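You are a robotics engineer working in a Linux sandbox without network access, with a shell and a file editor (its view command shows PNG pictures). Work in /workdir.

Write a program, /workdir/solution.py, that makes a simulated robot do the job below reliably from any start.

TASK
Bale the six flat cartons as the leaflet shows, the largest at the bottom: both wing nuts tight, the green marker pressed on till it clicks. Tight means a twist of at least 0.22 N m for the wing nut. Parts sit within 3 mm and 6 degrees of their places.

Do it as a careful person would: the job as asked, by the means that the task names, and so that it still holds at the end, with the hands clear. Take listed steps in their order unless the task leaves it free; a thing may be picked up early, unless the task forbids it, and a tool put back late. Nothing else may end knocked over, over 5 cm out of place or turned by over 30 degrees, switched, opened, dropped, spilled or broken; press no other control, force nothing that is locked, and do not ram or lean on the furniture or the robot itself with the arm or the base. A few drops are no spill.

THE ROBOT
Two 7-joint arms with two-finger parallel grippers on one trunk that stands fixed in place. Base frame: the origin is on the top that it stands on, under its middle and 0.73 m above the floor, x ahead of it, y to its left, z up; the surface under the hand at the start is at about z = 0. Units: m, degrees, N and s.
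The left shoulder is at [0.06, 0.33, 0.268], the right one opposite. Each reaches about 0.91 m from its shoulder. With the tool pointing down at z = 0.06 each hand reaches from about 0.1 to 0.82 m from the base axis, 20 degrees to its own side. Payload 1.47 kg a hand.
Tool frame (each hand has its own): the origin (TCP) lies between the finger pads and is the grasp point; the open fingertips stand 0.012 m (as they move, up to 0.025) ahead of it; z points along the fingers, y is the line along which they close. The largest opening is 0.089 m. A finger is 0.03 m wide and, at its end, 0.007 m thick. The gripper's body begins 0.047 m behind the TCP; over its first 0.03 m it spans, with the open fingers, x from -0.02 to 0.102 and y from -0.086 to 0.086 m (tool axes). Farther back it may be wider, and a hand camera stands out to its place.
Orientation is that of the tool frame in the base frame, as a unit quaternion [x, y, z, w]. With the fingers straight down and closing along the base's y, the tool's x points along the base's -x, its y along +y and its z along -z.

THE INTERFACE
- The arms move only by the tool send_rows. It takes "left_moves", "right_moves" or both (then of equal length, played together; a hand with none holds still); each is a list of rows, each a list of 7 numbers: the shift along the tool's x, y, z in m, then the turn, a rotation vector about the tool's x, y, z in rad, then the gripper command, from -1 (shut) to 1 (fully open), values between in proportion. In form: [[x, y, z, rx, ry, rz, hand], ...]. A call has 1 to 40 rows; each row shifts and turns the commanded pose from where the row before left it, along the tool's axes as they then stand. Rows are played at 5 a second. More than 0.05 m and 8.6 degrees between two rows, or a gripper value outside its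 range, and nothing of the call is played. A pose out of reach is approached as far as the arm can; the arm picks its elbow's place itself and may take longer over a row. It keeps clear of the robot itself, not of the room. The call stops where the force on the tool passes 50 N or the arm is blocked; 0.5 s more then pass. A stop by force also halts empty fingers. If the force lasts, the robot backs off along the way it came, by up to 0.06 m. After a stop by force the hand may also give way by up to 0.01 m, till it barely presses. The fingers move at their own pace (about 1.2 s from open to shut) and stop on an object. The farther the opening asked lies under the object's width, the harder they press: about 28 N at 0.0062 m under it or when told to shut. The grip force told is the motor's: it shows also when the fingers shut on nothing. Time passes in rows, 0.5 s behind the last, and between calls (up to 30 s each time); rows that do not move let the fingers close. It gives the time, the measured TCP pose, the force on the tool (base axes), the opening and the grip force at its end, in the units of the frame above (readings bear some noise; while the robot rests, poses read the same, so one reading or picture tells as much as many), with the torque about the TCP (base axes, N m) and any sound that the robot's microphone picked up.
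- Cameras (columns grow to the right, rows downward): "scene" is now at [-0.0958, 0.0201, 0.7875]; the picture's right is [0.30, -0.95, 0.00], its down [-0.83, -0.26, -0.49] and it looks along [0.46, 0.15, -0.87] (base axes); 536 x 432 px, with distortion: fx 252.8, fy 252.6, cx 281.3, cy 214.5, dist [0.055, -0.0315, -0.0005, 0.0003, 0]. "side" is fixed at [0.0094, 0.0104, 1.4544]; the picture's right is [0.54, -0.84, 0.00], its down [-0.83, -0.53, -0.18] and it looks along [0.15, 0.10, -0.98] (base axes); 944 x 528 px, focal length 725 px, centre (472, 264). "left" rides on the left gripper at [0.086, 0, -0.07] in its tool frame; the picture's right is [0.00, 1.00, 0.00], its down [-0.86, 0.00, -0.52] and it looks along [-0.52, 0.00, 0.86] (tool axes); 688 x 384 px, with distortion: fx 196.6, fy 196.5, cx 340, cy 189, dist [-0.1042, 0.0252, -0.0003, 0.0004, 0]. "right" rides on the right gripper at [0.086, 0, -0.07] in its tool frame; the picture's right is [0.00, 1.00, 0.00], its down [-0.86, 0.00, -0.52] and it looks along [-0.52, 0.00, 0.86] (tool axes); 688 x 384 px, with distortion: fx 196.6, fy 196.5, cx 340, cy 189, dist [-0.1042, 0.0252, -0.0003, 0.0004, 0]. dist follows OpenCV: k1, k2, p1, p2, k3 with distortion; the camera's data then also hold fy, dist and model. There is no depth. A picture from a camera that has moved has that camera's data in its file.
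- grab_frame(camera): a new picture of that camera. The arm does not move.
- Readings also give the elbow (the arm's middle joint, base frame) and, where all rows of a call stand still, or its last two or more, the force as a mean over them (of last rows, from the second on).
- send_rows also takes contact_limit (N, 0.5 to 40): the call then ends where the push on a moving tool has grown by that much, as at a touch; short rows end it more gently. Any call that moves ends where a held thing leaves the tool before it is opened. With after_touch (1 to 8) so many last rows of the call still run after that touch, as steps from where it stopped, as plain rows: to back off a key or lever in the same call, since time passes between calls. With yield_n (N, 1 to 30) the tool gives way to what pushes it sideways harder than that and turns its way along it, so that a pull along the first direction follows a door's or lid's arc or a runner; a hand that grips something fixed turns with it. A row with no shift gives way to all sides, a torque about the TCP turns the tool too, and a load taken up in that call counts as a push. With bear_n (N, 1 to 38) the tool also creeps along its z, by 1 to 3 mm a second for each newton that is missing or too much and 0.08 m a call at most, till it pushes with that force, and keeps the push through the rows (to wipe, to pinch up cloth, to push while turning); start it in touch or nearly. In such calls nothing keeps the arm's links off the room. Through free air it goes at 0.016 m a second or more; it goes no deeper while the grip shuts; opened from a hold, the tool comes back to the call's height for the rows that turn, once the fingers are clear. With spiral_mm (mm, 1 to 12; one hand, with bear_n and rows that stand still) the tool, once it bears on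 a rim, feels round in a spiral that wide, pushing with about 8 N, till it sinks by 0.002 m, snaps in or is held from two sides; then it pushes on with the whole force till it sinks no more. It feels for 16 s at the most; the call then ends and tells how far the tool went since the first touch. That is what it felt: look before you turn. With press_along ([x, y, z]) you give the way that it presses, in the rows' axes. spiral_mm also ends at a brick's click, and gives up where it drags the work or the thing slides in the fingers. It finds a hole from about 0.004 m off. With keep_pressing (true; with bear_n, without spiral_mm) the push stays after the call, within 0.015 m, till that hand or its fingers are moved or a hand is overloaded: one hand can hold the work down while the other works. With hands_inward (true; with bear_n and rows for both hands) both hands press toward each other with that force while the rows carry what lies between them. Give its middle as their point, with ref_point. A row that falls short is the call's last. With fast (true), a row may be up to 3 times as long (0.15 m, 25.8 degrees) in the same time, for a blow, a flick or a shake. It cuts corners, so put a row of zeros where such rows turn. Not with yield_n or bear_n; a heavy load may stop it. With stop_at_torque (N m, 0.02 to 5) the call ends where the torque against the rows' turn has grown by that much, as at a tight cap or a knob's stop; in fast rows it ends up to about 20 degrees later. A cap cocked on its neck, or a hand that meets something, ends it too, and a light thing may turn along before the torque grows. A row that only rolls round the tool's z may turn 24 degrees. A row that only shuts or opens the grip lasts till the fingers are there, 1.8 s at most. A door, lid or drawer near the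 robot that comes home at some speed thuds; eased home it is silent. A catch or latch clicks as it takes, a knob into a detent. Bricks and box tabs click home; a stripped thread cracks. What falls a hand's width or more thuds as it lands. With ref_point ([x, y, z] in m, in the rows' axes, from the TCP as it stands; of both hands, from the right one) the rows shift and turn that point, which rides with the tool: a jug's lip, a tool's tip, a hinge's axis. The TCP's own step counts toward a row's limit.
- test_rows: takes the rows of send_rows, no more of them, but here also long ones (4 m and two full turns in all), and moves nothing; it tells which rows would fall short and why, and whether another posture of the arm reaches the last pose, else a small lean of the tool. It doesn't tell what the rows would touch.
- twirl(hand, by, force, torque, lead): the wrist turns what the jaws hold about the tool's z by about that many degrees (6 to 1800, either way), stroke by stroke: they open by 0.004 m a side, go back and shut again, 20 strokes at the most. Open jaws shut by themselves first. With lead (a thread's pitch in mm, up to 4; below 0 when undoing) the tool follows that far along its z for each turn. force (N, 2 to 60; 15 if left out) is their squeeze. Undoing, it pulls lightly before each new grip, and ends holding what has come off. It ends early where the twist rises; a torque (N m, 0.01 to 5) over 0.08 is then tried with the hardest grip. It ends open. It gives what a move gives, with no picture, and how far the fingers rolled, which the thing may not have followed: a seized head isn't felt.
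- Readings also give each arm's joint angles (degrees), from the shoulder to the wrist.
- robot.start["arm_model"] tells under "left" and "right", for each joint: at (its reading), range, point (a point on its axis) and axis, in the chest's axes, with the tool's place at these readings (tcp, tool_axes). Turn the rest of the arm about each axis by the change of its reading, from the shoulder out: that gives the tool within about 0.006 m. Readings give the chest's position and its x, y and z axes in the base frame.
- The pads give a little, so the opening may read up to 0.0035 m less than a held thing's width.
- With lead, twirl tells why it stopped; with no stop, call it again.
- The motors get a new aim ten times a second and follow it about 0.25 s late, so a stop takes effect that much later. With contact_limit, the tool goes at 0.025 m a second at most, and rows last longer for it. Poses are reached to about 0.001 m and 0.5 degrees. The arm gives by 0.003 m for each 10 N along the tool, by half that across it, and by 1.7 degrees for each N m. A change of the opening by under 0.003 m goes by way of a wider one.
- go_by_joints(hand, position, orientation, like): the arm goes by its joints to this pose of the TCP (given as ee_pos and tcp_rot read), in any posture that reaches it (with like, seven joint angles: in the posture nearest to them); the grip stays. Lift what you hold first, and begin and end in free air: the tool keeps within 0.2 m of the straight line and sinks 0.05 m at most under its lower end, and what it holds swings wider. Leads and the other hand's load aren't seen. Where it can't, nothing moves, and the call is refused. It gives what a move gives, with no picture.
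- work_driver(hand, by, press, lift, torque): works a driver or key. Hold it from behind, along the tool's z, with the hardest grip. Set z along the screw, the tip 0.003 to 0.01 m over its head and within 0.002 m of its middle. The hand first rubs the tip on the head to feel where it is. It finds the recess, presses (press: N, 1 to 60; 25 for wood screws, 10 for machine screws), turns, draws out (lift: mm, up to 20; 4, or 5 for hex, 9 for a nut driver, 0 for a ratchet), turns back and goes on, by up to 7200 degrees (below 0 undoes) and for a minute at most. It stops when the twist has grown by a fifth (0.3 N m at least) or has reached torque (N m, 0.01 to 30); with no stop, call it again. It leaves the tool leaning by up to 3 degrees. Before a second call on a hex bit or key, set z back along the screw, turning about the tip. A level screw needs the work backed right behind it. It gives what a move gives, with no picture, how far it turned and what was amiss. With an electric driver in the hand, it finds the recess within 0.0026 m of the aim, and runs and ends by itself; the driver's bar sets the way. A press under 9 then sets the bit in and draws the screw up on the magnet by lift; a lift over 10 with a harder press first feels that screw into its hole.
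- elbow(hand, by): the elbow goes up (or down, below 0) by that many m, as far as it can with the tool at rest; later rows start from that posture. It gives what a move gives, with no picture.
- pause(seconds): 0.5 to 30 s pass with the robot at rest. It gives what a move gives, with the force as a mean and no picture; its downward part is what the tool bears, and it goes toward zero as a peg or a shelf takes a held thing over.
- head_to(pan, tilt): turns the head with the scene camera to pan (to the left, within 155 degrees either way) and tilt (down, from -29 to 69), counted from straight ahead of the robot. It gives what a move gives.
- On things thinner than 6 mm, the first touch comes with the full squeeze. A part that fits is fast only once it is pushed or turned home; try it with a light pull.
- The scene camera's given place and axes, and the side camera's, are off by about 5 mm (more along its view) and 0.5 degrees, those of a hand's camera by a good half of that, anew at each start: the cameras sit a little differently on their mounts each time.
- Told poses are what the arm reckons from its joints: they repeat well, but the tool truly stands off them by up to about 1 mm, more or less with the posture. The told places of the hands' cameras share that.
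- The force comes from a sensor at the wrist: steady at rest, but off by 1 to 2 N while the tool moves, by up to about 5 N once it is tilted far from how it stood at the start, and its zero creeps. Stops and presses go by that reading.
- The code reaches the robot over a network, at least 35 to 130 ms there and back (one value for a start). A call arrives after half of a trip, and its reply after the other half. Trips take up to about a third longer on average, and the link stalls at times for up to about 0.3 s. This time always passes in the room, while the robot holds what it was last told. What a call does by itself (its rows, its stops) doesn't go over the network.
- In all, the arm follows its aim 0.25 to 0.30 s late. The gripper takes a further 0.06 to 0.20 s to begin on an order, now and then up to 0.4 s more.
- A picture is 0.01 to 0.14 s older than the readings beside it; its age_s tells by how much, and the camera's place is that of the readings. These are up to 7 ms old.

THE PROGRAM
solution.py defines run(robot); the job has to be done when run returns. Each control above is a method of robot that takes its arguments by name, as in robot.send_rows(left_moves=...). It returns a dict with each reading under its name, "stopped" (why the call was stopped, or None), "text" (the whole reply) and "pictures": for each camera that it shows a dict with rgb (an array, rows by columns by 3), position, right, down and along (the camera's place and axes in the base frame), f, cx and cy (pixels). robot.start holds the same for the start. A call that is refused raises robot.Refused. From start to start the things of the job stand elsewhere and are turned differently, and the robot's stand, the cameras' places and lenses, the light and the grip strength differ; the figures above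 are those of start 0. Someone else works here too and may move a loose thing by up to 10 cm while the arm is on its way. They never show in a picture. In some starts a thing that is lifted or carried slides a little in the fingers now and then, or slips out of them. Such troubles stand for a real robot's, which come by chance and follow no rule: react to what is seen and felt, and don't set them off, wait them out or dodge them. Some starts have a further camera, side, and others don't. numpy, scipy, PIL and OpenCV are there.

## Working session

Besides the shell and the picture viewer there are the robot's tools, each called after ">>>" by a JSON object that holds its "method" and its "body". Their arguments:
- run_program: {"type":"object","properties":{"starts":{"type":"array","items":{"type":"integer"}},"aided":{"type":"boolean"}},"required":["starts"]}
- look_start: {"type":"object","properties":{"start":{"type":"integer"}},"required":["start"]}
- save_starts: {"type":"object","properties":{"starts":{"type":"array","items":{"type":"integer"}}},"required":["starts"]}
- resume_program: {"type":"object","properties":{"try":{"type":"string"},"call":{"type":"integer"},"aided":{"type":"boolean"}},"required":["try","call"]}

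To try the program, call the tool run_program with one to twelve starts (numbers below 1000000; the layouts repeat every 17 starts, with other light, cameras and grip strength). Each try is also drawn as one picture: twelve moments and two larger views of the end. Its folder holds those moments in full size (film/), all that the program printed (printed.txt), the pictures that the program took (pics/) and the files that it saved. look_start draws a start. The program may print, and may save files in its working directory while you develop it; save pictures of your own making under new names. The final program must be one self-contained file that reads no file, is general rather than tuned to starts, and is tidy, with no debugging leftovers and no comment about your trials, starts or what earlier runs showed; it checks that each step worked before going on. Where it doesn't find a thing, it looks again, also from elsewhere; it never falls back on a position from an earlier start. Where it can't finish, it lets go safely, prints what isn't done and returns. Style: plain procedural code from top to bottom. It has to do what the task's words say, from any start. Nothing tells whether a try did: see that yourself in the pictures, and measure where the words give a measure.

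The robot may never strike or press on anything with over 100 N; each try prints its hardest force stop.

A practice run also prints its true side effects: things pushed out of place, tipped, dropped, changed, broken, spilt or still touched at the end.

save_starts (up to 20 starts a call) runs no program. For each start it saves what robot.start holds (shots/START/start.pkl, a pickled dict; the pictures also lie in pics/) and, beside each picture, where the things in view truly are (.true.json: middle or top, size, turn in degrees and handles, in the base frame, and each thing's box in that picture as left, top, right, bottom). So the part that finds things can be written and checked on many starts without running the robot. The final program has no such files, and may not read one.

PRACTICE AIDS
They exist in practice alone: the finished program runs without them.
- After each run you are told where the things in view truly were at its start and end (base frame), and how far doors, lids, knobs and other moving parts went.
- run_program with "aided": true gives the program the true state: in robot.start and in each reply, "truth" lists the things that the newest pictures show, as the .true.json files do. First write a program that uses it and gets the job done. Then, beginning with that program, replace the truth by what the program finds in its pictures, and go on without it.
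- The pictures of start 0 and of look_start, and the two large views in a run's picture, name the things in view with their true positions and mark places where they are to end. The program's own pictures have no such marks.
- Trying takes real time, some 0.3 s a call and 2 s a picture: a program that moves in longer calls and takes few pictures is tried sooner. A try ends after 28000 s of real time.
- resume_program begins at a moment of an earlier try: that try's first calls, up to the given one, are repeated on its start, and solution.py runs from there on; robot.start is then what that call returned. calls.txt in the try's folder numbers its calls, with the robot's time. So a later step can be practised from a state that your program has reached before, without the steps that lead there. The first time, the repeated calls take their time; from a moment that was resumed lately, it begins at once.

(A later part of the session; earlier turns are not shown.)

```bash
cd /workdir && cat src/1_head.py src/2_motion.py
```

```text
"""Bale six flat cartons: posts, cartons from large to small, press bar, wing nuts, marker.

Lengths are in m, angles in degrees. A spot is a pose of a hand's TCP, written as
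[x, y, z, yaw, lean about x, lean about y], with x and y turned by the yaw. With all three
angles 0 the fingers point straight down and close along the base's y.
"""
from collections import namedtuple
from contextlib import suppress
from itertools import product
from types import SimpleNamespace

import cv2
import numpy as np
from scipy import ndimage
from scipy.optimize import least_squares
from scipy.spatial.transform import Rotation

# The parts. Places on the board are counted from its middle, with y along the studs.
BOARD_SIZE, BOARD_TOP = (0.24, 0.29), 0.020
HOLES = np.array([[0.102, 0.06], [0.102, -0.06], [-0.102, 0.06], [-0.102, -0.06]])
HOLE_RADIUS = 0.0085
STUDS, STUD_TOP = np.array([[0.0, -0.12], [0.0, 0.12]]), 0.100
POST_RADIUS, POST_FOOT, POST_TOP = 0.008, 0.003, 0.083
CARTONS = {'large': (0.18, 0.22), 'medium': (0.155, 0.19), 'small': (0.13, 0.16)}
CARTON_THICK, FLAP_TOP, CARTON_CORNER = 0.0069, 0.0045, 0.003  # the corners are cut back by that much
CARTON_END = 0.094  # from the TCP to the end of a held carton, which puts that end in the camera's view
RACK_FLOOR, RACK_TOP, HOLDER_TOP = 0.008, 0.06, 0.022
STACK_TOP = BOARD_TOP + 6 * CARTON_THICK
BAR_SIZE, BAR_THICK, PIN_TOP = (0.27, 0.032), 0.016, 0.028
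BAR_TOP = STACK_TOP + BAR_THICK
HUB_RADIUS, HUB_TOP, WING_SPAN, NUT_TOP, PITCH = 0.0095, 0.012, 0.046, 0.023, 0.00125
WING = ((0.009, 0.004), (0.020, 0.010), (0.023, 0.020), (0.016, 0.023), (0.009, 0.012))  # its corners, out and up
THREAD_START = BAR_TOP + 0.008  # a nut's underside where its thread catches
NUT_GRASP, SWING = 0.028, 0.062  # the TCP's height over a nut's underside, and the opening that clears its wings
MARKER_RADIUS, MARKER_TOP = 0.014, 0.018
LEAFLET_WIDTH, LEAFLET_LEAN, LEAFLET_DEPTH, LEAFLET_TOP = 0.42, 0.17, 0.193, 0.265
BENCH_BEHIND = 0.42  # from the board's middle to the back of the bench that it is screwed to
# Length, width, foot and top of each thing as it waits on the table; of a leaflet, its lowest strip.
SIZES = {'board': (*BOARD_SIZE, 0, BOARD_TOP), 'leaflet': (0.04, LEAFLET_WIDTH, 0, 0.005),
         'post': (2 * POST_RADIUS, 2 * POST_RADIUS, POST_FOOT, POST_TOP), 'bar': (*BAR_SIZE, 0, BAR_THICK),
         'nut': (WING_SPAN, 2 * HUB_RADIUS, 0, NUT_TOP), 'marker': (2 * MARKER_RADIUS, 2 * MARKER_RADIUS, 0, MARKER_TOP),
         **{kind: (long, CARTON_THICK, RACK_FLOOR, RACK_FLOOR + short) for kind, (short, long) in CARTONS.items()}}
# Where a carton on the pile is measured and pushed: an edge's outward normal, and the place along that edge.
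EDGES = (((1, 0), 0.0), ((0, 1), 0.045), ((0, 1), -0.045))
NAMES = {'post': 'guide post', 'bar': 'press bar', 'nut': 'wing nut', 'marker': 'marker', **{kind: kind + ' carton' for kind in CARTONS}}
TIGHT = 0.5  # N m, well over the 0.22 that is asked for

# Colours, as log(red / green) and log(blue / green), less those of the table.
TINTS = {'wood': (0.14, -0.14), 'kraft': (0.18, -0.28), 'grey': (-0.06, 0.11), 'yellow': (0.17, -0.75),
         'green': (-0.58, -0.24), 'blue': (-0.43, 0.53), 'red': (0.7, -0.04)}
COLOURS = {'board': 'wood', 'leaflet': 'grey', 'post': 'yellow', 'bar': 'blue', 'nut': 'grey', 'marker': 'green',
           'large': 'kraft', 'medium': 'grey', 'small': 'red'}
# How many there are of each thing, and the least contrast of an outline that counts as one.
WANTED = {'board': (1, 0.2), 'leaflet': (2, 0.12), 'post': (4, 0.22), 'bar': (1, 0.28), 'nut': (2, 0.2), 'marker': (1, 0.35),
          'large': (2, 0.1), 'medium': (2, 0.1), 'small': (2, 0.1)}
SHOWN = 0.25  # the least share of a fallen part's outline that has to show in its colour
TOPPLE = {'post': 4, 'bar': 10, 'nut': 36, 'marker': 42}  # the tilt from which a part still drops onto its underside
LEVELS = ('table', 'board', 'holder', 'pile', 'bar', ('bar', 0))  # the obstacles that a fallen part can lie on
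TRIES = 10  # to get a fallen part to stand
CELL = 0.002

# The robot.
HANDS, OTHER = ('right', 'left'), {'right': 'left', 'left': 'right'}
SHOULDER = {'left': np.array([0.06, 0.33, 0.268]), 'right': np.array([0.06, -0.33, 0.268])}
PARK = {'left': np.array([0.24, 0.57]), 'right': np.array([0.24, -0.57])}
DOWN = np.diag([-1.0, 1.0, -1.0])
OPEN, FINGER_THICK = 0.0888, 0.0065
HIGH = 0.33  # a hand at this height is over everything on the table

bot = SimpleNamespace(robot=None, reading=None, busy=None, aim={}, width={}, load={}, offset={}, mount={}, skew={}, cast={}, sounds=[])
job = SimpleNamespace(board=None, blocks={}, loose={}, left={}, tight=False)

# A way to do something: the hand, the spots it goes through, its opening, the obstacles it means to touch,
# and what else speaks against it.
Option = namedtuple('Option', 'hand spots width skip cost', defaults=[(), 0.0])
# A way to pinch a fallen part: the line along which the fingers close, the part's width there, the offset from its middle,
# the leans of the hand, and how far the fingertips may go below that point.
Pinch = namedtuple('Pinch', 'closing width offset leans bites', defaults=[(0, -15, 15, -30, 30), (0.011, 0.005)])


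class Trouble(Exception):
    """A step did not work out."""


class Slipped(Trouble):
    """What the hand carried has left the fingers."""


# ---------------------------------------------------------------- poses and moves

def wrap(angle, period=360.0):
    return (angle + period / 2) % period - period / 2


def heading(yaw):
    return np.array([np.cos(np.radians(yaw)), np.sin(np.radians(yaw))])


def yaw_of(vector):
    return np.degrees(np.arctan2(vector[1], vector[0]))


def turned(points, yaw):
    c, s = heading(yaw)
    return np.asarray(points, float) @ np.array([[c, s], [-s, c]])


def at_level(xy, z):
    xy = np.asarray(xy, float)
    return np.concatenate([xy, np.broadcast_to(z, xy.shape[:-1])[..., None]], -1)


def on_board(points):
    return job.board[:2] + turned(points, job.board[2])


def spot(xy, z, yaw, lean=(0.0, 0.0)):
    return np.array([xy[0], xy[1], z, yaw, lean[0], lean[1]], float)


def shifted(place, by):
    return place + np.r_[by, np.zeros(6 - len(by))]


def at_height(place, z):
    return shifted(place, [0, 0, z - place[2]])


def axes_of(place):
    """The tool's axes at a spot, as columns."""
    lean = Rotation.from_rotvec([place[4], place[5], 0], degrees=True)
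    return (Rotation.from_euler('z', place[3], degrees=True) * lean).as_matrix() @ DOWN


def spot_of(point, axes):
    """The spot at a point with these axes of the tool."""
    lean = np.cross([0, 0, -1], axes[:, 2]) / np.sinc(np.arccos(np.clip(-axes[2, 2], -1, 1)) / np.pi)
    yaw = yaw_of(Rotation.from_rotvec(-lean).as_matrix() @ axes @ DOWN[0])
    return np.r_[point, yaw, turned(np.degrees(lean[:2]), -yaw)]


def measured(hand):
    """The spot where the hand is, by the newest reading."""
    return spot_of(bot.reading[hand + '_ee_pos'] - bot.offset[hand], Rotation.from_quat(bot.reading[hand + '_tcp_rot']).as_matrix())


def bearing(hand, xy):
    return yaw_of(np.asarray(xy)[:2] - SHOULDER[hand][:2])


def radius_of(hand, xy):
    return np.linalg.norm(np.asarray(xy)[:2] - SHOULDER[hand][:2])


def within_reach(hand, xy, low=0.25, high=0.62):
    return SHOULDER[hand][:2] + np.clip(radius_of(hand, xy), low, high) * heading(bearing(hand, xy))


def roll_of(hand, place):
    """The wrist's roll at a spot, from 0 to 360; the wrist cannot pass through either end."""
    return (place[3] - bearing(hand, place)) % 360


def tip_reach(width):
    """How far the fingertips stand ahead of the TCP at this opening."""
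    return np.sqrt(0.055 ** 2 - (width / 2 - 0.0089) ** 2) - 0.030


def opening(hand):
    return bot.reading[hand + '_opening']


def note(reply):
    bot.reading = reply
    bot.sounds += [line for line in reply['text'].split('\n') if line.startswith('heard')]


def rows_for(hand, path):
    """The rows that lead a hand along a path of (spot, opening)."""
    last, rows = bot.aim[hand], []
    for place, width in path:
        axes = axes_of(last)
        turn = Rotation.from_matrix(axes.T @ axes_of(place)).as_rotvec()
        rows.append(np.r_[(place[:3] - last[:3]) @ axes, turn, np.clip(2 * width / OPEN - 1, -1, 1)].tolist())
        last = place
    return {hand + '_moves': rows}


def play(hand, path, **options):
    """Follow a path of (spot, opening). Returns why the hand was stopped, or None."""
    for first in range(0, len(path), 40):
        note(bot.robot.send_rows(**rows_for(hand, path[first:first + 40]), **options))
        last, bot.width[hand] = path[first:first + 40][-1]
        stopped = bot.reading['stopped']
        miss = measured(hand) - last
        miss[3] = wrap(miss[3])
        # Rows count from the commanded pose, which the readings show only with some scatter.
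        lost = stopped or 'bear_n' in options or np.linalg.norm(miss[:3]) > 0.002 or np.abs(miss[3:]).max() > 2
        bot.aim[hand] = last + miss * (1.0 if lost else 0.5)
        if hand in bot.load and (opening(hand) < 0.002 or 'left the tool' in (stopped or '')):
            raise Slipped('it slipped out of the fingers')
        if stopped:
            return stopped
    return None


def line(hand, start, goal, step=0.04):
    """Spots a row apart on a line that bends round the arm's foot and keeps the wrist within its range."""
    count = max(1, int(np.ceil(np.linalg.norm(goal[:3] - start[:3]) / step - 1e-6)))
    inner = min(radius_of(hand, start), radius_of(hand, goal), 0.25)
    while True:
        spots = np.linspace(start, goal, count + 1)
        spots[:, :2] = [within_reach(hand, place, inner, 1.0) for place in spots]
        rolls = np.linspace(roll_of(hand, start), roll_of(hand, goal), count + 1)
        spots[:, 3] = rolls + [bearing(hand, place) for place in spots]
        rows = np.diff(spots, axis=0)
        if np.linalg.norm(wrap(rows[:, 3:]), axis=1).max() < 8 and np.linalg.norm(rows[:, :3], axis=1).max() < 0.048:
            return list(spots[1:])
        count += 1


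def move(hand, goal, width=None, step=0.04, **options):
    width = bot.width[hand] if width is None else width
    return play(hand, [(place, width) for place in line(hand, bot.aim[hand], goal, step)], **options)


def feel(hand, goal, force):
    """Go slowly toward a spot; True if something stopped the hand on the way."""
    return move(hand, goal, step=0.004, contact_limit=force) is not None


def rise(hand, z, step=0.04):
    if bot.aim[hand][2] < z:
        move(hand, at_height(bot.aim[hand], z), step=step)


def grip(hand, width):
    """Open or shut the fingers. A fixed thing between them pulls the hand aside, but not its commanded pose."""
    aim = bot.aim[hand]
    play(hand, [(aim, width)])
    bot.aim[hand] = aim


def roll(hand, by, sink=0.0, rest=0, **options):
    """Turn the hand about the vertical, anticlockwise from above, and then rest for some rows."""
    aim, count = bot.aim[hand], int(np.ceil(abs(by) / 20))
    path = [(shifted(aim, [0, 0, -sink * i / count, by * i / count]), bot.width[hand]) for i in range(1, count + 1)]
    stopped = play(hand, path + path[-1:] * rest, **options)
    bot.aim[hand] = spot(aim, *bot.aim[hand][2:4], aim[4:])
    return stopped


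def press(hand, force, **options):
    """Bear straight down with a force."""
    down = [*map(float, -axes_of(bot.aim[hand])[2])]
    return play(hand, [(bot.aim[hand], bot.width[hand])] * 5, bear_n=force, press_along=down, **options)


# ---------------------------------------------------------------- keeping clear

def block(xy, yaw, size, top):
    """An obstacle: a box that stands on the table."""
    return np.array([xy[0], xy[1], yaw, size[0], size[1], top])


def box_points(x, y, z, gap=0.016):
    ticks = [np.linspace(low, high, int(abs(high - low) / gap) + 2) for low, high in (x, y, z)]
    return np.stack(np.meshgrid(*ticks), -1).reshape(-1, 3)


def body(size, place):
    """Points on the sides of an upright box, or of a cylinder if it is as wide as it is long."""
    length, width, foot, top = size
    if length == width:
        rim = heading(np.arange(0, 360, 15)).T * width / 2
    else:
        rim = box_points((-length / 2, length / 2), (-width / 2, width / 2), (0, 0))[::2, :2]
    heights = np.linspace(foot, top, int((top - foot) / 0.025) + 2)
    return np.vstack([at_level(place[:2] + turned(rim, place[2]), z) for z in heights])


def gripper_parts(width):
    """Points that fill the two fingers, the body, the camera and the wrist, in the tool's frame."""
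    tip, inner, knuckle = tip_reach(width), width / 2, 0.054 + 0.4 * width
    finger = np.vstack([box_points((-0.015, 0.015), (inner, inner + 0.007), (tip - 0.012, tip)),
                        box_points((-0.015, 0.015), (inner, inner + 0.013), (tip - 0.04, tip - 0.012)),
                        box_points((-0.015, 0.015), (inner, (inner + knuckle) / 2), (tip - 0.06, tip - 0.045)),
                        box_points((-0.015, 0.015), (inner, knuckle), (tip - 0.09, tip - 0.064))])
    return [finger, finger * [1, -1, 1], box_points((-0.03, 0.03), (-0.053, 0.053), (-0.08, -0.047)),
            box_points((0.04, 0.11), (-0.02, 0.02), (-0.095, -0.047), 0.024),
            box_points((-0.06, 0.04), (-0.053, 0.053), (-0.15, -0.08), 0.04),
            box_points((-0.045, 0.045), (-0.045, 0.045), (-0.32, -0.17), 0.05)]


def hand_points(hand, width):
    return np.vstack(gripper_parts(width) + ([bot.load[hand]] if hand in bot.load else []))


def strain(hand, place):
    """How near a spot is to the limits of the arm, with its elbow up: under 1 it is within them."""
    camera, _, along = axes_of(place).T
    back = place[:3] - 0.246 * along
    forearm = np.r_[heading(bearing(hand, back)), 0]
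    for _ in range(3):  # the wrist's middle lies off the tool's axis, on the side that the forearm comes from
        outward = forearm - along * (forearm @ along)
        outward /= np.linalg.norm(outward)
        arm = back - 0.076 * outward - SHOULDER[hand]
        stretch = np.linalg.norm(arm)
        slope = np.arcsin(arm[2] / stretch) - np.arccos(min((stretch ** 2 + 0.035) / (0.703 * stretch), 1)) - 0.22
        forearm = np.r_[np.cos(slope) * heading(yaw_of(arm)), np.sin(slope)]
    bend, spin = np.degrees(np.arccos(np.clip([forearm @ along, camera @ outward], -1, 1)))
    cramp = max(0.195 / radius_of(hand, back), 0.18 / radius_of(OTHER[hand], (back + place[:3]) / 2))
    return max(abs(stretch - 0.395) / 0.25, max(spin, abs(roll_of(hand, place) - 180)) / 166, (70 - bend) / 60, cramp)


def inside(offsets, yaw, size, margin=0.0):
    """Which offsets from a thing's middle lie within its footprint."""
    return (np.abs(turned(offsets, -yaw)) < np.array(size[:2]) / 2 + margin).all(-1)


def ground(cells, names=LEVELS):
    """The height of what a small thing would lie on at these places."""
    return np.max([top * inside(cells - [x, y], yaw, (length, width))
                   for name in names for x, y, yaw, length, width, top in job.blocks.get(name, [])], 0)


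def clearance(spots, points, skip=(), below=0.05):
    """The least distance from these points of a hand, at any of the spots, to an obstacle.

    Obstacles that end more than a given distance below all of the points do not count.
    """
    cloud = np.vstack([points @ axes_of(place).T + place[:3] for place in spots])
    least, lowest = 1.0, cloud[:, 2].min()
    for name, blocks in job.blocks.items():
        for x, y, yaw, length, width, top in ([] if name in skip else blocks):
            if top > lowest - below:
                near = cloud[cloud[:, 2] < top + 0.05]
                aside = np.maximum(np.abs(turned(near[:, :2] - [x, y], -yaw)) - [length / 2, width / 2], 0)
                least = min(least, np.hypot(np.hypot(*aside.T), np.maximum(near[:, 2] - top, 0)).min())
    return least


def merit(option):
    """More for room around the hand, less for strain."""
    worst = max(strain(option.hand, place) for place in option.spots)
    room = clearance(option.spots, hand_points(option.hand, option.width), option.skip, 0) if worst < 1 else 0
    if room <= 0:
        return -np.inf
    return min(room / 0.015, 1) - max(worst - 0.75, 0) - 0.1 * worst + 0.1 * (option.hand == bot.busy) - option.cost


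def raised(hand, place, z):
    """The spot lifted toward a height, as far as the arm reaches."""
    while z > place[2] and strain(hand, at_height(place, z)) > max(0.98, strain(hand, place)):
        z -= 0.01
    return at_height(place, max(z, place[2]))


def way(hand, start, goal, points):
    """Spots from start to goal: up, across as low as is clear, and down. None if there is no clear way."""
    wanted = np.clip(0.9 * clearance([start, goal], points), 0.003, 0.018)
    best, best_room = None, 0.0
    for z in np.arange(min(start[2], goal[2]), HIGH + 0.07, 0.03):
        up, down = raised(hand, start, z), raised(hand, goal, z)
        middle = (up + down) / 2
        middle[:2] = within_reach(hand, middle, min(radius_of(hand, up), radius_of(hand, down), 0.25), 1.0)
        for share in (0.5, 0, 1):
            middle[3] = bearing(hand, middle) + roll_of(hand, start) * (1 - share) + roll_of(hand, goal) * share
            across = line(hand, up, raised(hand, middle, z)) + line(hand, raised(hand, middle, z), down)
            room = clearance(across, points)
            if room > best_room:
                best, best_room = line(hand, start, up) + across + line(hand, down, goal), room
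            if room >= wanted:
                return best
    return best


def in_reach(hand, spots):
    path = [(place, bot.width[hand]) for place in spots[::-1][::len(spots) // 40 + 1][::-1]]
    return 'every row is in reach' in bot.robot.test_rows(**rows_for(hand, path))['text']


def way_to(hand, goal, width):
    """The way to a spot for a hand that first narrows its fingers, if they are to be narrower."""
    if hand not in bot.load and width < opening(hand) - 0.015:
        grip(hand, width)
    return way(hand, bot.aim[hand], goal, hand_points(hand, max(width, opening(hand))))


def follow(hand, spots, width):
    if spots is None:
        raise Trouble('there is no clear way for the hand')
    stopped = play(hand, [(place, 0 if hand in bot.load else width) for place in spots])
    if stopped or np.linalg.norm(measured(hand)[:3] - spots[-1][:3]) > 0.01:
        raise Trouble('the arm was held up on its way')
    if bot.reading[hand + '_elbow'][2] < 0.5 and abs(bot.reading[hand + '_joint angles'][2]) > 35:
        note(bot.robot.elbow(hand=hand, by=0.1))


def travel(hand, goal, width=None):
    """Go to a spot in free air."""
    width = bot.width[hand] if width is None else width
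    follow(hand, way_to(hand, goal, width), width)


def approach(options):
    """Go to the first spot of the best option that the arm can follow to its end. Returns that option."""
    scores = np.array([merit(option) for option in options])
    for index in np.argsort(-scores)[:np.sum(scores > -np.inf)]:
        hand, spots, width = options[index][:3]
        use(hand)
        path = way_to(hand, spots[0], width)
        if path is not None and in_reach(hand, path + spots[1:]):
            follow(hand, path, width)
            return options[index]
    raise Trouble('no hand can get there')


def raise_elbow(hand, goal):
    """Go to a high spot in the posture with the elbow over the shoulder."""
    side = 1 if hand == 'right' else -1
    like = [side * bearing(hand, goal), -25, 0, 125, 0, 80, side * (180 - roll_of(hand, goal))]
    note(bot.robot.go_by_joints(hand=hand, position=[*map(float, goal[:3] + bot.offset[hand])], like=[*map(float, like)],
                                orientation=[*map(float, Rotation.from_matrix(axes_of(goal)).as_quat())]))
    bot.aim[hand] = measured(hand)


def park(hand):
    if np.linalg.norm(bot.aim[hand][:2] - PARK[hand]) > 0.02:
        travel(hand, spot(PARK[hand], HIGH, bearing(hand, PARK[hand]) + np.clip(roll_of(hand, bot.aim[hand]), 120, 240)))


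def use(hand):
    """Get the other hand out of this one's way."""
    park(OTHER[hand])
    bot.busy = hand
```

```bash
cd /workdir && cat src/3_vision.py
```

```text
# ---------------------------------------------------------------- pictures

def look(hand):
    """A picture from a hand at rest."""
    note(bot.robot.pause(seconds=0.5))
    return prepare(SimpleNamespace(hand=hand, place=measured(hand), opening=opening(hand),
                                   **bot.robot.grab_frame(camera=hand)['pictures'][hand]))


def prepare(view):
    """Add to a view its brightness and tint, as logarithms, and the pixels that the gripper leaves free."""
    red, green, blue = np.log(cv2.GaussianBlur(view.rgb.astype(np.float32), (0, 0), 0.8) + 5).transpose(2, 0, 1)
    view.light, view.tint, view.shades = (red + green + blue) / 3, np.dstack([red - green, blue - green]), {}
    view.free = np.pad(np.ones(np.subtract(red.shape, 4), np.float32), 2)
    for part in gripper_parts(view.opening)[:3]:
        blank(view, part @ axes_of(view.place).T + view.place[:3])
    return view


def blank(view, points):
    """Leave the outline of a convex thing out of a view."""
    cv2.fillConvexPoly(view.free, cv2.convexHull(project(view, points).round().astype(np.int32)), 0)


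def camera_of(view):
    """The camera's place and axes, corrected for the way it sits on its mount."""
    axes = np.array([view.right, view.down, view.along], float).T
    mount = bot.mount[view.hand]
    origin = view.position + axes @ mount[:3] - bot.offset[view.hand] - bot.skew[view.hand]
    return origin, axes @ Rotation.from_rotvec(mount[3:]).as_matrix()


def slopes(view, points):
    """The rays to points, as a camera without distortion would show them."""
    origin, axes = camera_of(view)
    local = (np.asarray(points, float) - origin) @ axes
    return np.clip(local[..., :2] / np.maximum(local[..., 2:], 1e-3), -2.5, 2.5)


def pixels_of(view, rays):
    x, y = rays[..., 0], rays[..., 1]
    k1, k2, p1, p2, k3 = getattr(view, 'dist', np.zeros(5))
    r2 = x * x + y * y
    gain = 1 + r2 * (k1 + r2 * (k2 + r2 * k3))
    x, y = x * gain + 2 * p1 * x * y + p2 * (r2 + 2 * x * x), y * gain + p1 * (r2 + 2 * y * y) + 2 * p2 * x * y
    return np.stack([view.f * x + view.cx, getattr(view, 'fy', view.f) * y + view.cy], -1)


def project(view, points):
    """The pixels (column, row) at which points show."""
    return pixels_of(view, slopes(view, points))


def sample(image, pixels):
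    return ndimage.map_coordinates(image, [pixels[..., 1], pixels[..., 0]], order=1)


def grid(xs, ys):
    return np.stack(np.meshgrid(xs, ys, indexing='ij'), -1)


def balance(views):
    """Learn each camera's colour cast from the strip of table in front of the robot, leaving out anything blue."""
    strip = at_level(grid(np.arange(0.07, 0.145, 0.005), np.arange(-0.24, 0.24, 0.005)).reshape(-1, 2), 0)
    for hand in HANDS:
        tints = []
        for view in views:
            pixels = project(view, strip)
            columns, rows = pixels[sample(view.free, pixels) > 0.99].astype(int).T
            tints += [view.tint[rows, columns]] if view.hand == hand else []
        tints = np.vstack(tints)
        bot.cast[hand] = np.median(tints[tints[:, 1] < tints[:, 0] + 0.15], 0)


def shade(view, colour):
    """How much each pixel looks like a colour: about 1 where it does, and about 0 on the table."""
    if colour not in view.shades:
        tint = view.tint - bot.cast[view.hand]
        if colour == 'hole':
            image = -view.light - 1.5 * (tint[..., 1] - tint[..., 0]).clip(0, 0.25)
        else:
            aim = np.array(TINTS[colour])
            share = tint @ aim / (aim @ aim)
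            astray = np.linalg.norm(tint - share.clip(-1, 1.7)[..., None] * aim, axis=-1)
            image = share.clip(-0.5, 1.7 if colour == 'grey' else 1.2) * np.exp(-(astray / (0.07 + 0.3 * np.linalg.norm(aim))) ** 4)
            if colour == 'grey':
                image *= (view.light - np.median(view.light) + 1.1).clip(0, 0.4) / 0.4
        view.shades[colour] = image.astype(np.float32)
    return view.shades[colour]


# ---------------------------------------------------------------- finding things

def disc(xy, radius, z):
    return at_level(xy[:2] + radius * heading(np.arange(0, 360, 15)).T, z)


def looks(kind, place, lift=0.0):
    """What shows of a thing: convex patches, as (points, colour, weight)."""
    def here(points):
        return at_level(place[:2] + turned(np.array(points)[:, :2], place[2]), np.array(points)[:, 2] + lift)

    if kind == 'hole':
        return [(disc(place, HOLE_RADIUS, BOARD_TOP), 'hole', 1)]
    if kind == 'leaflet':
        return [(here([(0.3 * k * LEAFLET_LEAN - SIZES[kind][0] / 2, side * LEAFLET_WIDTH / 2, 0.3 * k * LEAFLET_TOP)
                       for k in (0, 1) for side in (1, -1)]), 'grey', 1)]
    if kind == 'nut':
        wings = [here([(end * r, side * 0.002, z) for r, z in ((0.009, 0.014), (0.021, NUT_TOP)) for side in (1, -1)])
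                 for end in (1, -1)]
        return [(disc(place, 0.004, HUB_TOP + lift), 'hole', 2), (disc(place, HUB_RADIUS, HUB_TOP + lift), 'grey', 1),
                *[(wing, 'grey', 1) for wing in wings]]
    length, width, foot, top = SIZES[kind]
    if kind == 'post':
        foot, top = (foot, foot + 0.02) if lift else (BOARD_TOP, top)
    elif kind in CARTONS:
        foot = top - 0.02
    patches = [(body((length - 0.005 * (kind in CARTONS), width, foot + lift, top + lift), place), COLOURS[kind], 1)]
    if kind == 'bar':
        patches += [(disc(place[:2] + end * STUDS[1, 1] * heading(place[2]), 0.005, top + lift), 'blue', -1) for end in (1, -1)]
    if kind in CARTONS:
        patches += [(body((0.004, 0.02, top, top), place + np.r_[end * (length / 2 - 0.005) * heading(place[2]), 0]),
                     COLOURS[kind], 4) for end in (1, -1)]
    return patches


def contrast(views, patches):
    """How well the outlines of patches lie on edges of their colours in the views: summed, and per pixel."""
    total, count = 0.0, 10.0
    for view in views:
        for points, colour, weight in patches:
            hull = cv2.convexHull(slopes(view, points).astype(np.float32))[:, 0]
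            hull = np.vstack([hull, hull[:1]])
            along = np.r_[0, np.linalg.norm(np.diff(hull, axis=0), axis=1).cumsum()]
            ticks = np.linspace(0, along[-1], int(np.clip(along[-1] * view.f, 16, 400)))
            rim = pixels_of(view, np.c_[np.interp(ticks, along, hull[:, 0]), np.interp(ticks, along, hull[:, 1])])
            rim, step = (rim[1:] + rim[:-1]) / 2, np.diff(rim, axis=0)
            length = np.linalg.norm(step, axis=1) + 1e-9
            inward = 1.2 * step[:, ::-1] * [-1, 1] / length[:, None]
            inner, outer = sample(shade(view, colour), np.array([rim + inward, rim - inward]))
            seen = length * (sample(view.free, rim) > 0.99)
            total, count = total + weight * seen @ (inner - outer), count + seen.sum()
    return total, total / count


def settle(views, kind, place, span, lift=0.0, turn=True):
    """Shift and turn a thing till its outline fits the views best. Returns its place and the contrast there."""
    def score(trial):
        return contrast(views, looks(kind, trial, lift))[0]

    degrees = {'nut': 4000, 'marker': 0, 'post': 0, 'hole': 0}.get(kind, 400) * turn
    moves = np.array([[1, 0, 0], [0, 1, 0], [1, 1, 0], [1, -1, 0], [0, 0, degrees]][:5 if degrees else 4])
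    ticks = np.linspace(-span, span, 2 * int(span / 0.002) + 1)
    for _ in range(2 if degrees else 1):
        place = max((place + [x, y, 0] for x in ticks for y in ticks), key=score)
        if degrees:
            place = max((place + [0, 0, yaw] for yaw in degrees * np.linspace(-0.0225, 0.0225, 31)), key=score)
        for step in (0.002, 0.001, 0.0005, 0.00025):
            for _ in range(8):
                last, place = place, max([place, *(place + step * np.vstack([moves, -moves]))], key=score)
                if place is last:
                    break
    return place, contrast(views, looks(kind, place, lift))[1]


def from_above(views, colour, cells, z):
    """A colour's shade on a level, from all the views that show it, the steepest counting most."""
    total, weights = 0.0, 1e-6
    for view in views:
        pixels = project(view, at_level(cells, z))
        aside = np.linalg.norm(cells - view.position[:2], axis=-1) / (view.position[2] - z)
        weight = sample(view.free, pixels) * np.exp(-(aside / 0.6) ** 2)
        total, weights = total + weight * sample(shade(view, colour), pixels), weights + weight
    return (total / weights).astype(np.float32)


def overlap(kind, offsets, yaw, margin=0.006):
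    """Which offsets between two things of a kind would make them overlap."""
    return inside(offsets, yaw, 2 * np.array(SIZES[kind][:2]), margin)


def taken_by(names, cells):
    """Which places lie within any of the named obstacles."""
    return np.any([inside(cells - [x, y], yaw, (length, width), 0.008)
                   for name in names for x, y, yaw, length, width, _ in job.blocks.get(name, [])], 0)


def occupied(kind, cells):
    """Which places cannot hold a waiting thing of this kind, since something else is there."""
    return taken_by(['wall', 'robot', 'board', 'bare'] + ['leaflet'] * (kind != 'leaflet')
                    + ['holder', 'rack', ('bar', 0)] * (kind == 'nut'), cells)


def candidates(views, kind, cells, count):
    """The places on the open table where it looks most as if a thing of this kind were there."""
    size = {'nut': (2 * HUB_RADIUS, 2 * HUB_RADIUS, 0, HUB_TOP)}.get(kind, SIZES[kind])
    image = from_above(views, COLOURS[kind], cells, size[3])
    ticks = CELL * np.arange(-int(max(size[:2]) / 2 / CELL) - 12, int(max(size[:2]) / 2 / CELL) + 13)
    yaws = [0] if size[0] == size[1] else np.arange(-90, 90, 3) if kind == 'bar' else np.arange(-21, 22, 1.5)
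    scores = []
    for yaw in yaws:
        core, around = inside(grid(ticks, ticks), yaw, size), inside(grid(ticks, ticks), yaw, size, 0.012)
        scores.append(cv2.filter2D(image, -1, core / core.sum() - (around & ~core) / (around & ~core).sum(),
                                   borderType=cv2.BORDER_CONSTANT))
    score, found = np.max(scores, 0), []
    score[occupied(kind, cells)] = -1
    for _ in range(count):
        at = np.unravel_index(score.argmax(), score.shape)
        found.append(np.r_[cells[at], yaws[np.argmax([each[at] for each in scores])]])
        score[overlap(kind, cells - cells[at], found[-1][2])] = -1
    return found


def find(views, kind, around=None):
    """The places of the things of a kind that the views show, the plainest first."""
    if around is not None:
        cells = around[:2] + grid(*[np.arange(-0.17, 0.17, CELL)] * 2)
    elif kind == 'leaflet':
        cells = job.board[:2] + grid(np.arange(0.06, BENCH_BEHIND - 0.14, CELL), np.arange(-1.1, 0.4, CELL))
    else:
        cells = grid(np.arange(0, 0.75, CELL), np.arange(-0.55, 0.55, CELL))
    count, least = WANTED[kind]
    fits = [settle(views, kind, place, 0.008) for place in candidates(views, kind, cells, 2 * count + 2)]
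    found = []
    for place, score in sorted(fits, key=lambda fit: -fit[1]):
        doubled = any(overlap(kind, place[:2] - other[:2], other[2], 0.15 if kind == 'leaflet' else 0.006) for other in found)
        if score > least and not doubled and not occupied(kind, place[:2]):
            found.append(place)
    return found[:count]


def carton_end(view, corner, outward, across):
    """How far the end of a carton's upper edge lies beyond a point. The edge shows as a strip with dark flutes."""
    along = np.arange(-0.06, 0.06, 0.0005)
    pixels = project(view, corner + grid(along, np.array([-9, -8, -2, -1, 0, 1, 2, 8, 9]) / 1000) @ [outward, across])
    colours = np.array([sample(image, pixels) for image in (view.light / 2, view.tint[..., 0], view.tint[..., 1])])
    colours *= sample(view.free, pixels).min(1, keepdims=True) > 0.99
    strip, flanks = colours[..., 2:7], [side.mean(-1, keepdims=True) for side in (colours[..., :2], colours[..., 7:])]
    stands_out = np.min([np.linalg.norm(strip - flank, axis=0).mean(-1) for flank in flanks], 0)
    darker = (np.minimum(*flanks) - strip)[0].max(-1).clip(0)
    stops = -ndimage.gaussian_filter1d(10 * darker + stands_out, 2, order=1)
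    goes_on = np.cumsum((stands_out - 0.1).clip(0)[::-1])[::-1] / 20
    return along[np.argmax(stops - goes_on - 4 * np.abs(along))] + CARTON_CORNER


def locate(kind, view, place):
    """Where a thing that was last seen at a place is now, by a close view; None if it is not there."""
    seen, score = settle([view], kind, place, 0.012)
    if score < 1.2 * WANTED[kind][1]:
        return None
    if kind in CARTONS:
        length, _, _, top = SIZES[kind]
        outward, across, _ = axes_of(spot(seen, 0, view.place[3] + wrap(seen[2] - view.place[3], 180))).T
        seen = seen + outward * carton_end(view, at_level(seen[:2], top) + outward * length / 2, outward, across)
    return seen


def slid_aside(hand):
    """How far the held carton has slid along its length, toward the camera."""
    view = look(hand)
    outward, across, along = axes_of(view.place).T
    return carton_end(view, view.place[:3] + CARTON_END * outward - 0.001 * along, outward, across)


def held(kind, view, drop):
    """How far the middle of the held part lies from the TCP, along the fingers' faces."""
    middle = view.place[:3] + axes_of(view.place) @ bot.load[view.hand].mean(0)
    seen, score = settle([view], kind, np.r_[middle[:2], view.place[3]], 0.01, view.place[2] - drop - SIZES[kind][2])
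    return ((seen if score > WANTED[kind][1] else middle)[:2] - view.place[:2]) @ heading(view.place[3])


def off_centre(kind, level, view):
    """How far the top carton lies off the board's middle: across, and along at either of its flaps."""
    def edge(side, along):
        outward = np.arange(-0.015, 0.011 if kind == 'large' else 0.03, 0.00025)
        cells = grid(outward + np.abs(side) @ CARTONS[kind] / 2, along + np.linspace(-0.02, 0.02, 21)) @ [side, np.abs(side[::-1])]
        profile = sample(shade(view, COLOURS[kind]), project(view, at_level(on_board(cells), level + FLAP_TOP))).mean(1)
        return outward[ndimage.gaussian_filter1d(profile, 5, order=1).argmin()]

    return np.array([edge(np.array(side), along) - edge(-np.array(side), along) for side, along in EDGES]) / 2


def fit_mount(hand, views):
    """Work out from the board's holes how the camera sits on the hand. Returns the board's place, as this hand sees it."""
    sightings = []
    for view in views:
        for hole in HOLES:
            place, score = settle([view], 'hole', np.r_[on_board(hole), 0], 0.012)
            if score > 0.12:
                sightings.append((view, hole, project(view, at_level(place[:2], BOARD_TOP))))

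    def misses(values):
        bot.mount[hand] = values[:6]
        return np.concatenate([values[:6] / np.repeat([0.015, 0.04], 3)] + [
            project(view, at_level(values[6:8] + turned(hole, values[8]), BOARD_TOP)) - pixel for view, hole, pixel in sightings])

    result = least_squares(misses, np.r_[np.zeros(6), job.board], x_scale=[0.001] * 8 + [0.1], loss='cauchy', f_scale=0.7)
    if np.sum(np.linalg.norm(misses(result.x)[6:].reshape(-1, 2), axis=1) < 1.2) < 8:
        raise Trouble('the holes of the board cannot be made out')
    return result.x[6:]


# ---------------------------------------------------------------- finding a part that has fallen

def without_lookalikes(view, kind):
    """Leave out of a view the things in their places that have the colour of this kind of part."""
    names = {'post': ['posts'], 'nut': ['studs', 'pin', 'nuts']}.get(kind, []) + [(kind, index) for index in range(WANTED[kind][0])]
    for name in names:
        for x, y, yaw, length, width, top in job.blocks.get(name, []):
            blank(view, body((length + 0.005, width + 0.005, ground(np.array([x, y])), top), np.array([x, y, yaw])))
    if kind in ('nut', 'marker'):  # the rim of the medium cartons is grey with a green stripe
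        (inner_x, inner_y), (x, y) = np.array(CARTONS['small']) / 2, np.array(CARTONS['medium']) / 2 + 0.002
        for xs, ys in (((inner_x, x), (-y, y)), ((-x, x), (inner_y, y))):
            strip = box_points(xs, ys, (BOARD_TOP + 2 * CARTON_THICK, BOARD_TOP + 4 * CARTON_THICK))
            for side in (1, -1):
                blank(view, at_level(on_board(side * strip[:, :2]), strip[:, 2]))
    return view


def blobs(views, kind, count):
    """The places on any level where a patch of a part's colour stands out most."""
    cells = grid(np.arange(-0.03, 0.75, CELL), np.arange(-0.55, 0.75, CELL))
    level = ground(cells) + 0.01
    image = from_above(views, COLOURS[kind], cells, level).clip(0, 1)
    size = SIZES[kind][1] / CELL
    score = cv2.GaussianBlur(image, (0, 0), 0.4 * size) - cv2.GaussianBlur(image, (0, 0), 1.5 * size)
    score[taken_by(['wall', 'robot', 'leaflet', 'bare'], cells)] = -1
    found = []
    for _ in range(count):
        at = np.unravel_index(score.argmax(), score.shape)
        found.append(np.r_[cells[at], level[at]])
        score[np.linalg.norm(cells - cells[at], axis=-1) < 0.04] = -1
    return found


def pieces_of(kind):
    """Points round each convex piece of a part, about its middle, with z along its axis."""
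    length, width, foot, top = SIZES[kind]
    if kind == 'nut':
        wing = np.array([(out, side, up - top / 2) for out, up in WING for side in (0.0015, -0.0015)])
        return [body((width, width, -top / 2, HUB_TOP - top / 2), np.zeros(3)), wing, wing * [-1, 1, 1]]
    return [body((length, width, (foot - top) / 2, (top - foot) / 2), np.zeros(3))]


def points_of(kind, middle, axes):
    return np.vstack(pieces_of(kind)) @ axes.T + middle


def covered(view, image, pieces):
    """The sum of an image within the outline of some convex pieces, for each of many poses."""
    sums = []
    for outlines in zip(*[(project(view, piece) * 16).astype(np.int32) for piece in pieces]):
        left, top, width, height = cv2.boundingRect(np.vstack(outlines).clip(0) // 16)
        window = image[top:top + height + 1, left:left + width + 1]
        mask = np.zeros(window.shape, np.uint8)
        for outline in outlines if window.size else []:
            cv2.fillConvexPoly(mask, cv2.convexHull(outline) - (16 * left, 16 * top), 1, shift=4)
        sums.append(window[mask > 0].sum())
    return np.array(sums)


def pose_of(views, kind, near):
    """The middle and the axes of a part that lies in any way near a point, and the share of it that shows in its colour."""
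    pieces, random, count = pieces_of(kind), np.random.default_rng(0), 150
    size = np.linalg.norm(np.vstack(pieces), axis=1).max()
    holes = {'nut': [(-1, -NUT_TOP / 2), (1, HUB_TOP - NUT_TOP / 2)], 'marker': [(-1, -MARKER_TOP / 2)]}.get(kind, [])
    colours, darks, scales = [], [], [view.f / np.linalg.norm(view.position - near) for view in views]
    for view, scale in zip(views, scales):
        colour = (255 * shade(view, COLOURS[kind]).clip(0, 1)).astype(np.uint8)
        around = cv2.medianBlur(colour, int(2 * SIZES[kind][1] * scale) * 2 + 1)
        colours.append((cv2.subtract(colour, around) / 255 - 0.3) * view.free)
        dark = (cv2.blur(view.light, (int(0.02 * scale) | 1,) * 2) - view.light).clip(0, 0.6) / 0.6 - 0.4
        darks.append(cv2.blur(dark * view.free, (int(0.005 * scale) | 1,) * 2) * (0.009 * scale) ** 2)

    def score(middles, axes):
        total = 0.0
        for view, colour, dark in zip(views, colours, darks):
            total += covered(view, colour, [piece @ axes.transpose(0, 2, 1) + middles[:, None] for piece in pieces])
            for side, up in holes:
                facing = side * (axes[:, :, 2] * (view.position - middles)).sum(1) > 0
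                total += facing * sample(dark, project(view, middles + up * axes[:, :, 2]))
        return total

    cells = near[:2] + grid(*[np.arange(-0.06, 0.061, 0.003)] * 2).reshape(-1, 2)
    cells = np.vstack([at_level(cells, z) for z in np.arange(0.005, 0.11, 0.004)])
    patch = sum(sample(cv2.GaussianBlur(colour, (0, 0), 0.006 * scale), project(view, cells))
                for view, colour, scale in zip(views, colours, scales)) / len(views)
    middles = np.tile(cells[np.argmax(patch - 2 * np.linalg.norm(cells - near, axis=1))], (count, 1))
    tilts = random.choice([0] if kind == 'bar' else [0, 90, 90, 180], count)
    axes = Rotation.from_euler('zxz', np.c_[random.normal(0, 15, count), tilts, random.uniform(0, 360, count)], degrees=True).as_matrix()
    scores = score(middles, axes)
    for span, steps, keep in ((0.25 * size, 25, 40), (0.1 * size, 40, 12), (0.0015, 60, 4), (0.0005, 60, 1)):
        for _ in range(steps):
            shifts, turns = random.normal(0, span, (2, len(scores), 3)) * random.random((2, len(scores), 3))
            new_middles, new_axes = middles + shifts, Rotation.from_rotvec(turns / size).as_matrix() @ axes
            new = score(new_middles, new_axes)
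            better = new > scores
            middles[better], axes[better], scores[better] = new_middles[better], new_axes[better], new[better]
        best = np.argsort(-scores)[:keep]
        middles, axes, scores = middles[best], axes[best], scores[best]
    area = sum(covered(view, view.free / 2 + 0.5, [(piece @ axes[0].T + middles)[None] for piece in pieces])[0] for view in views)
    return middles[0], axes[0], scores[0] / max(area, 1)
```

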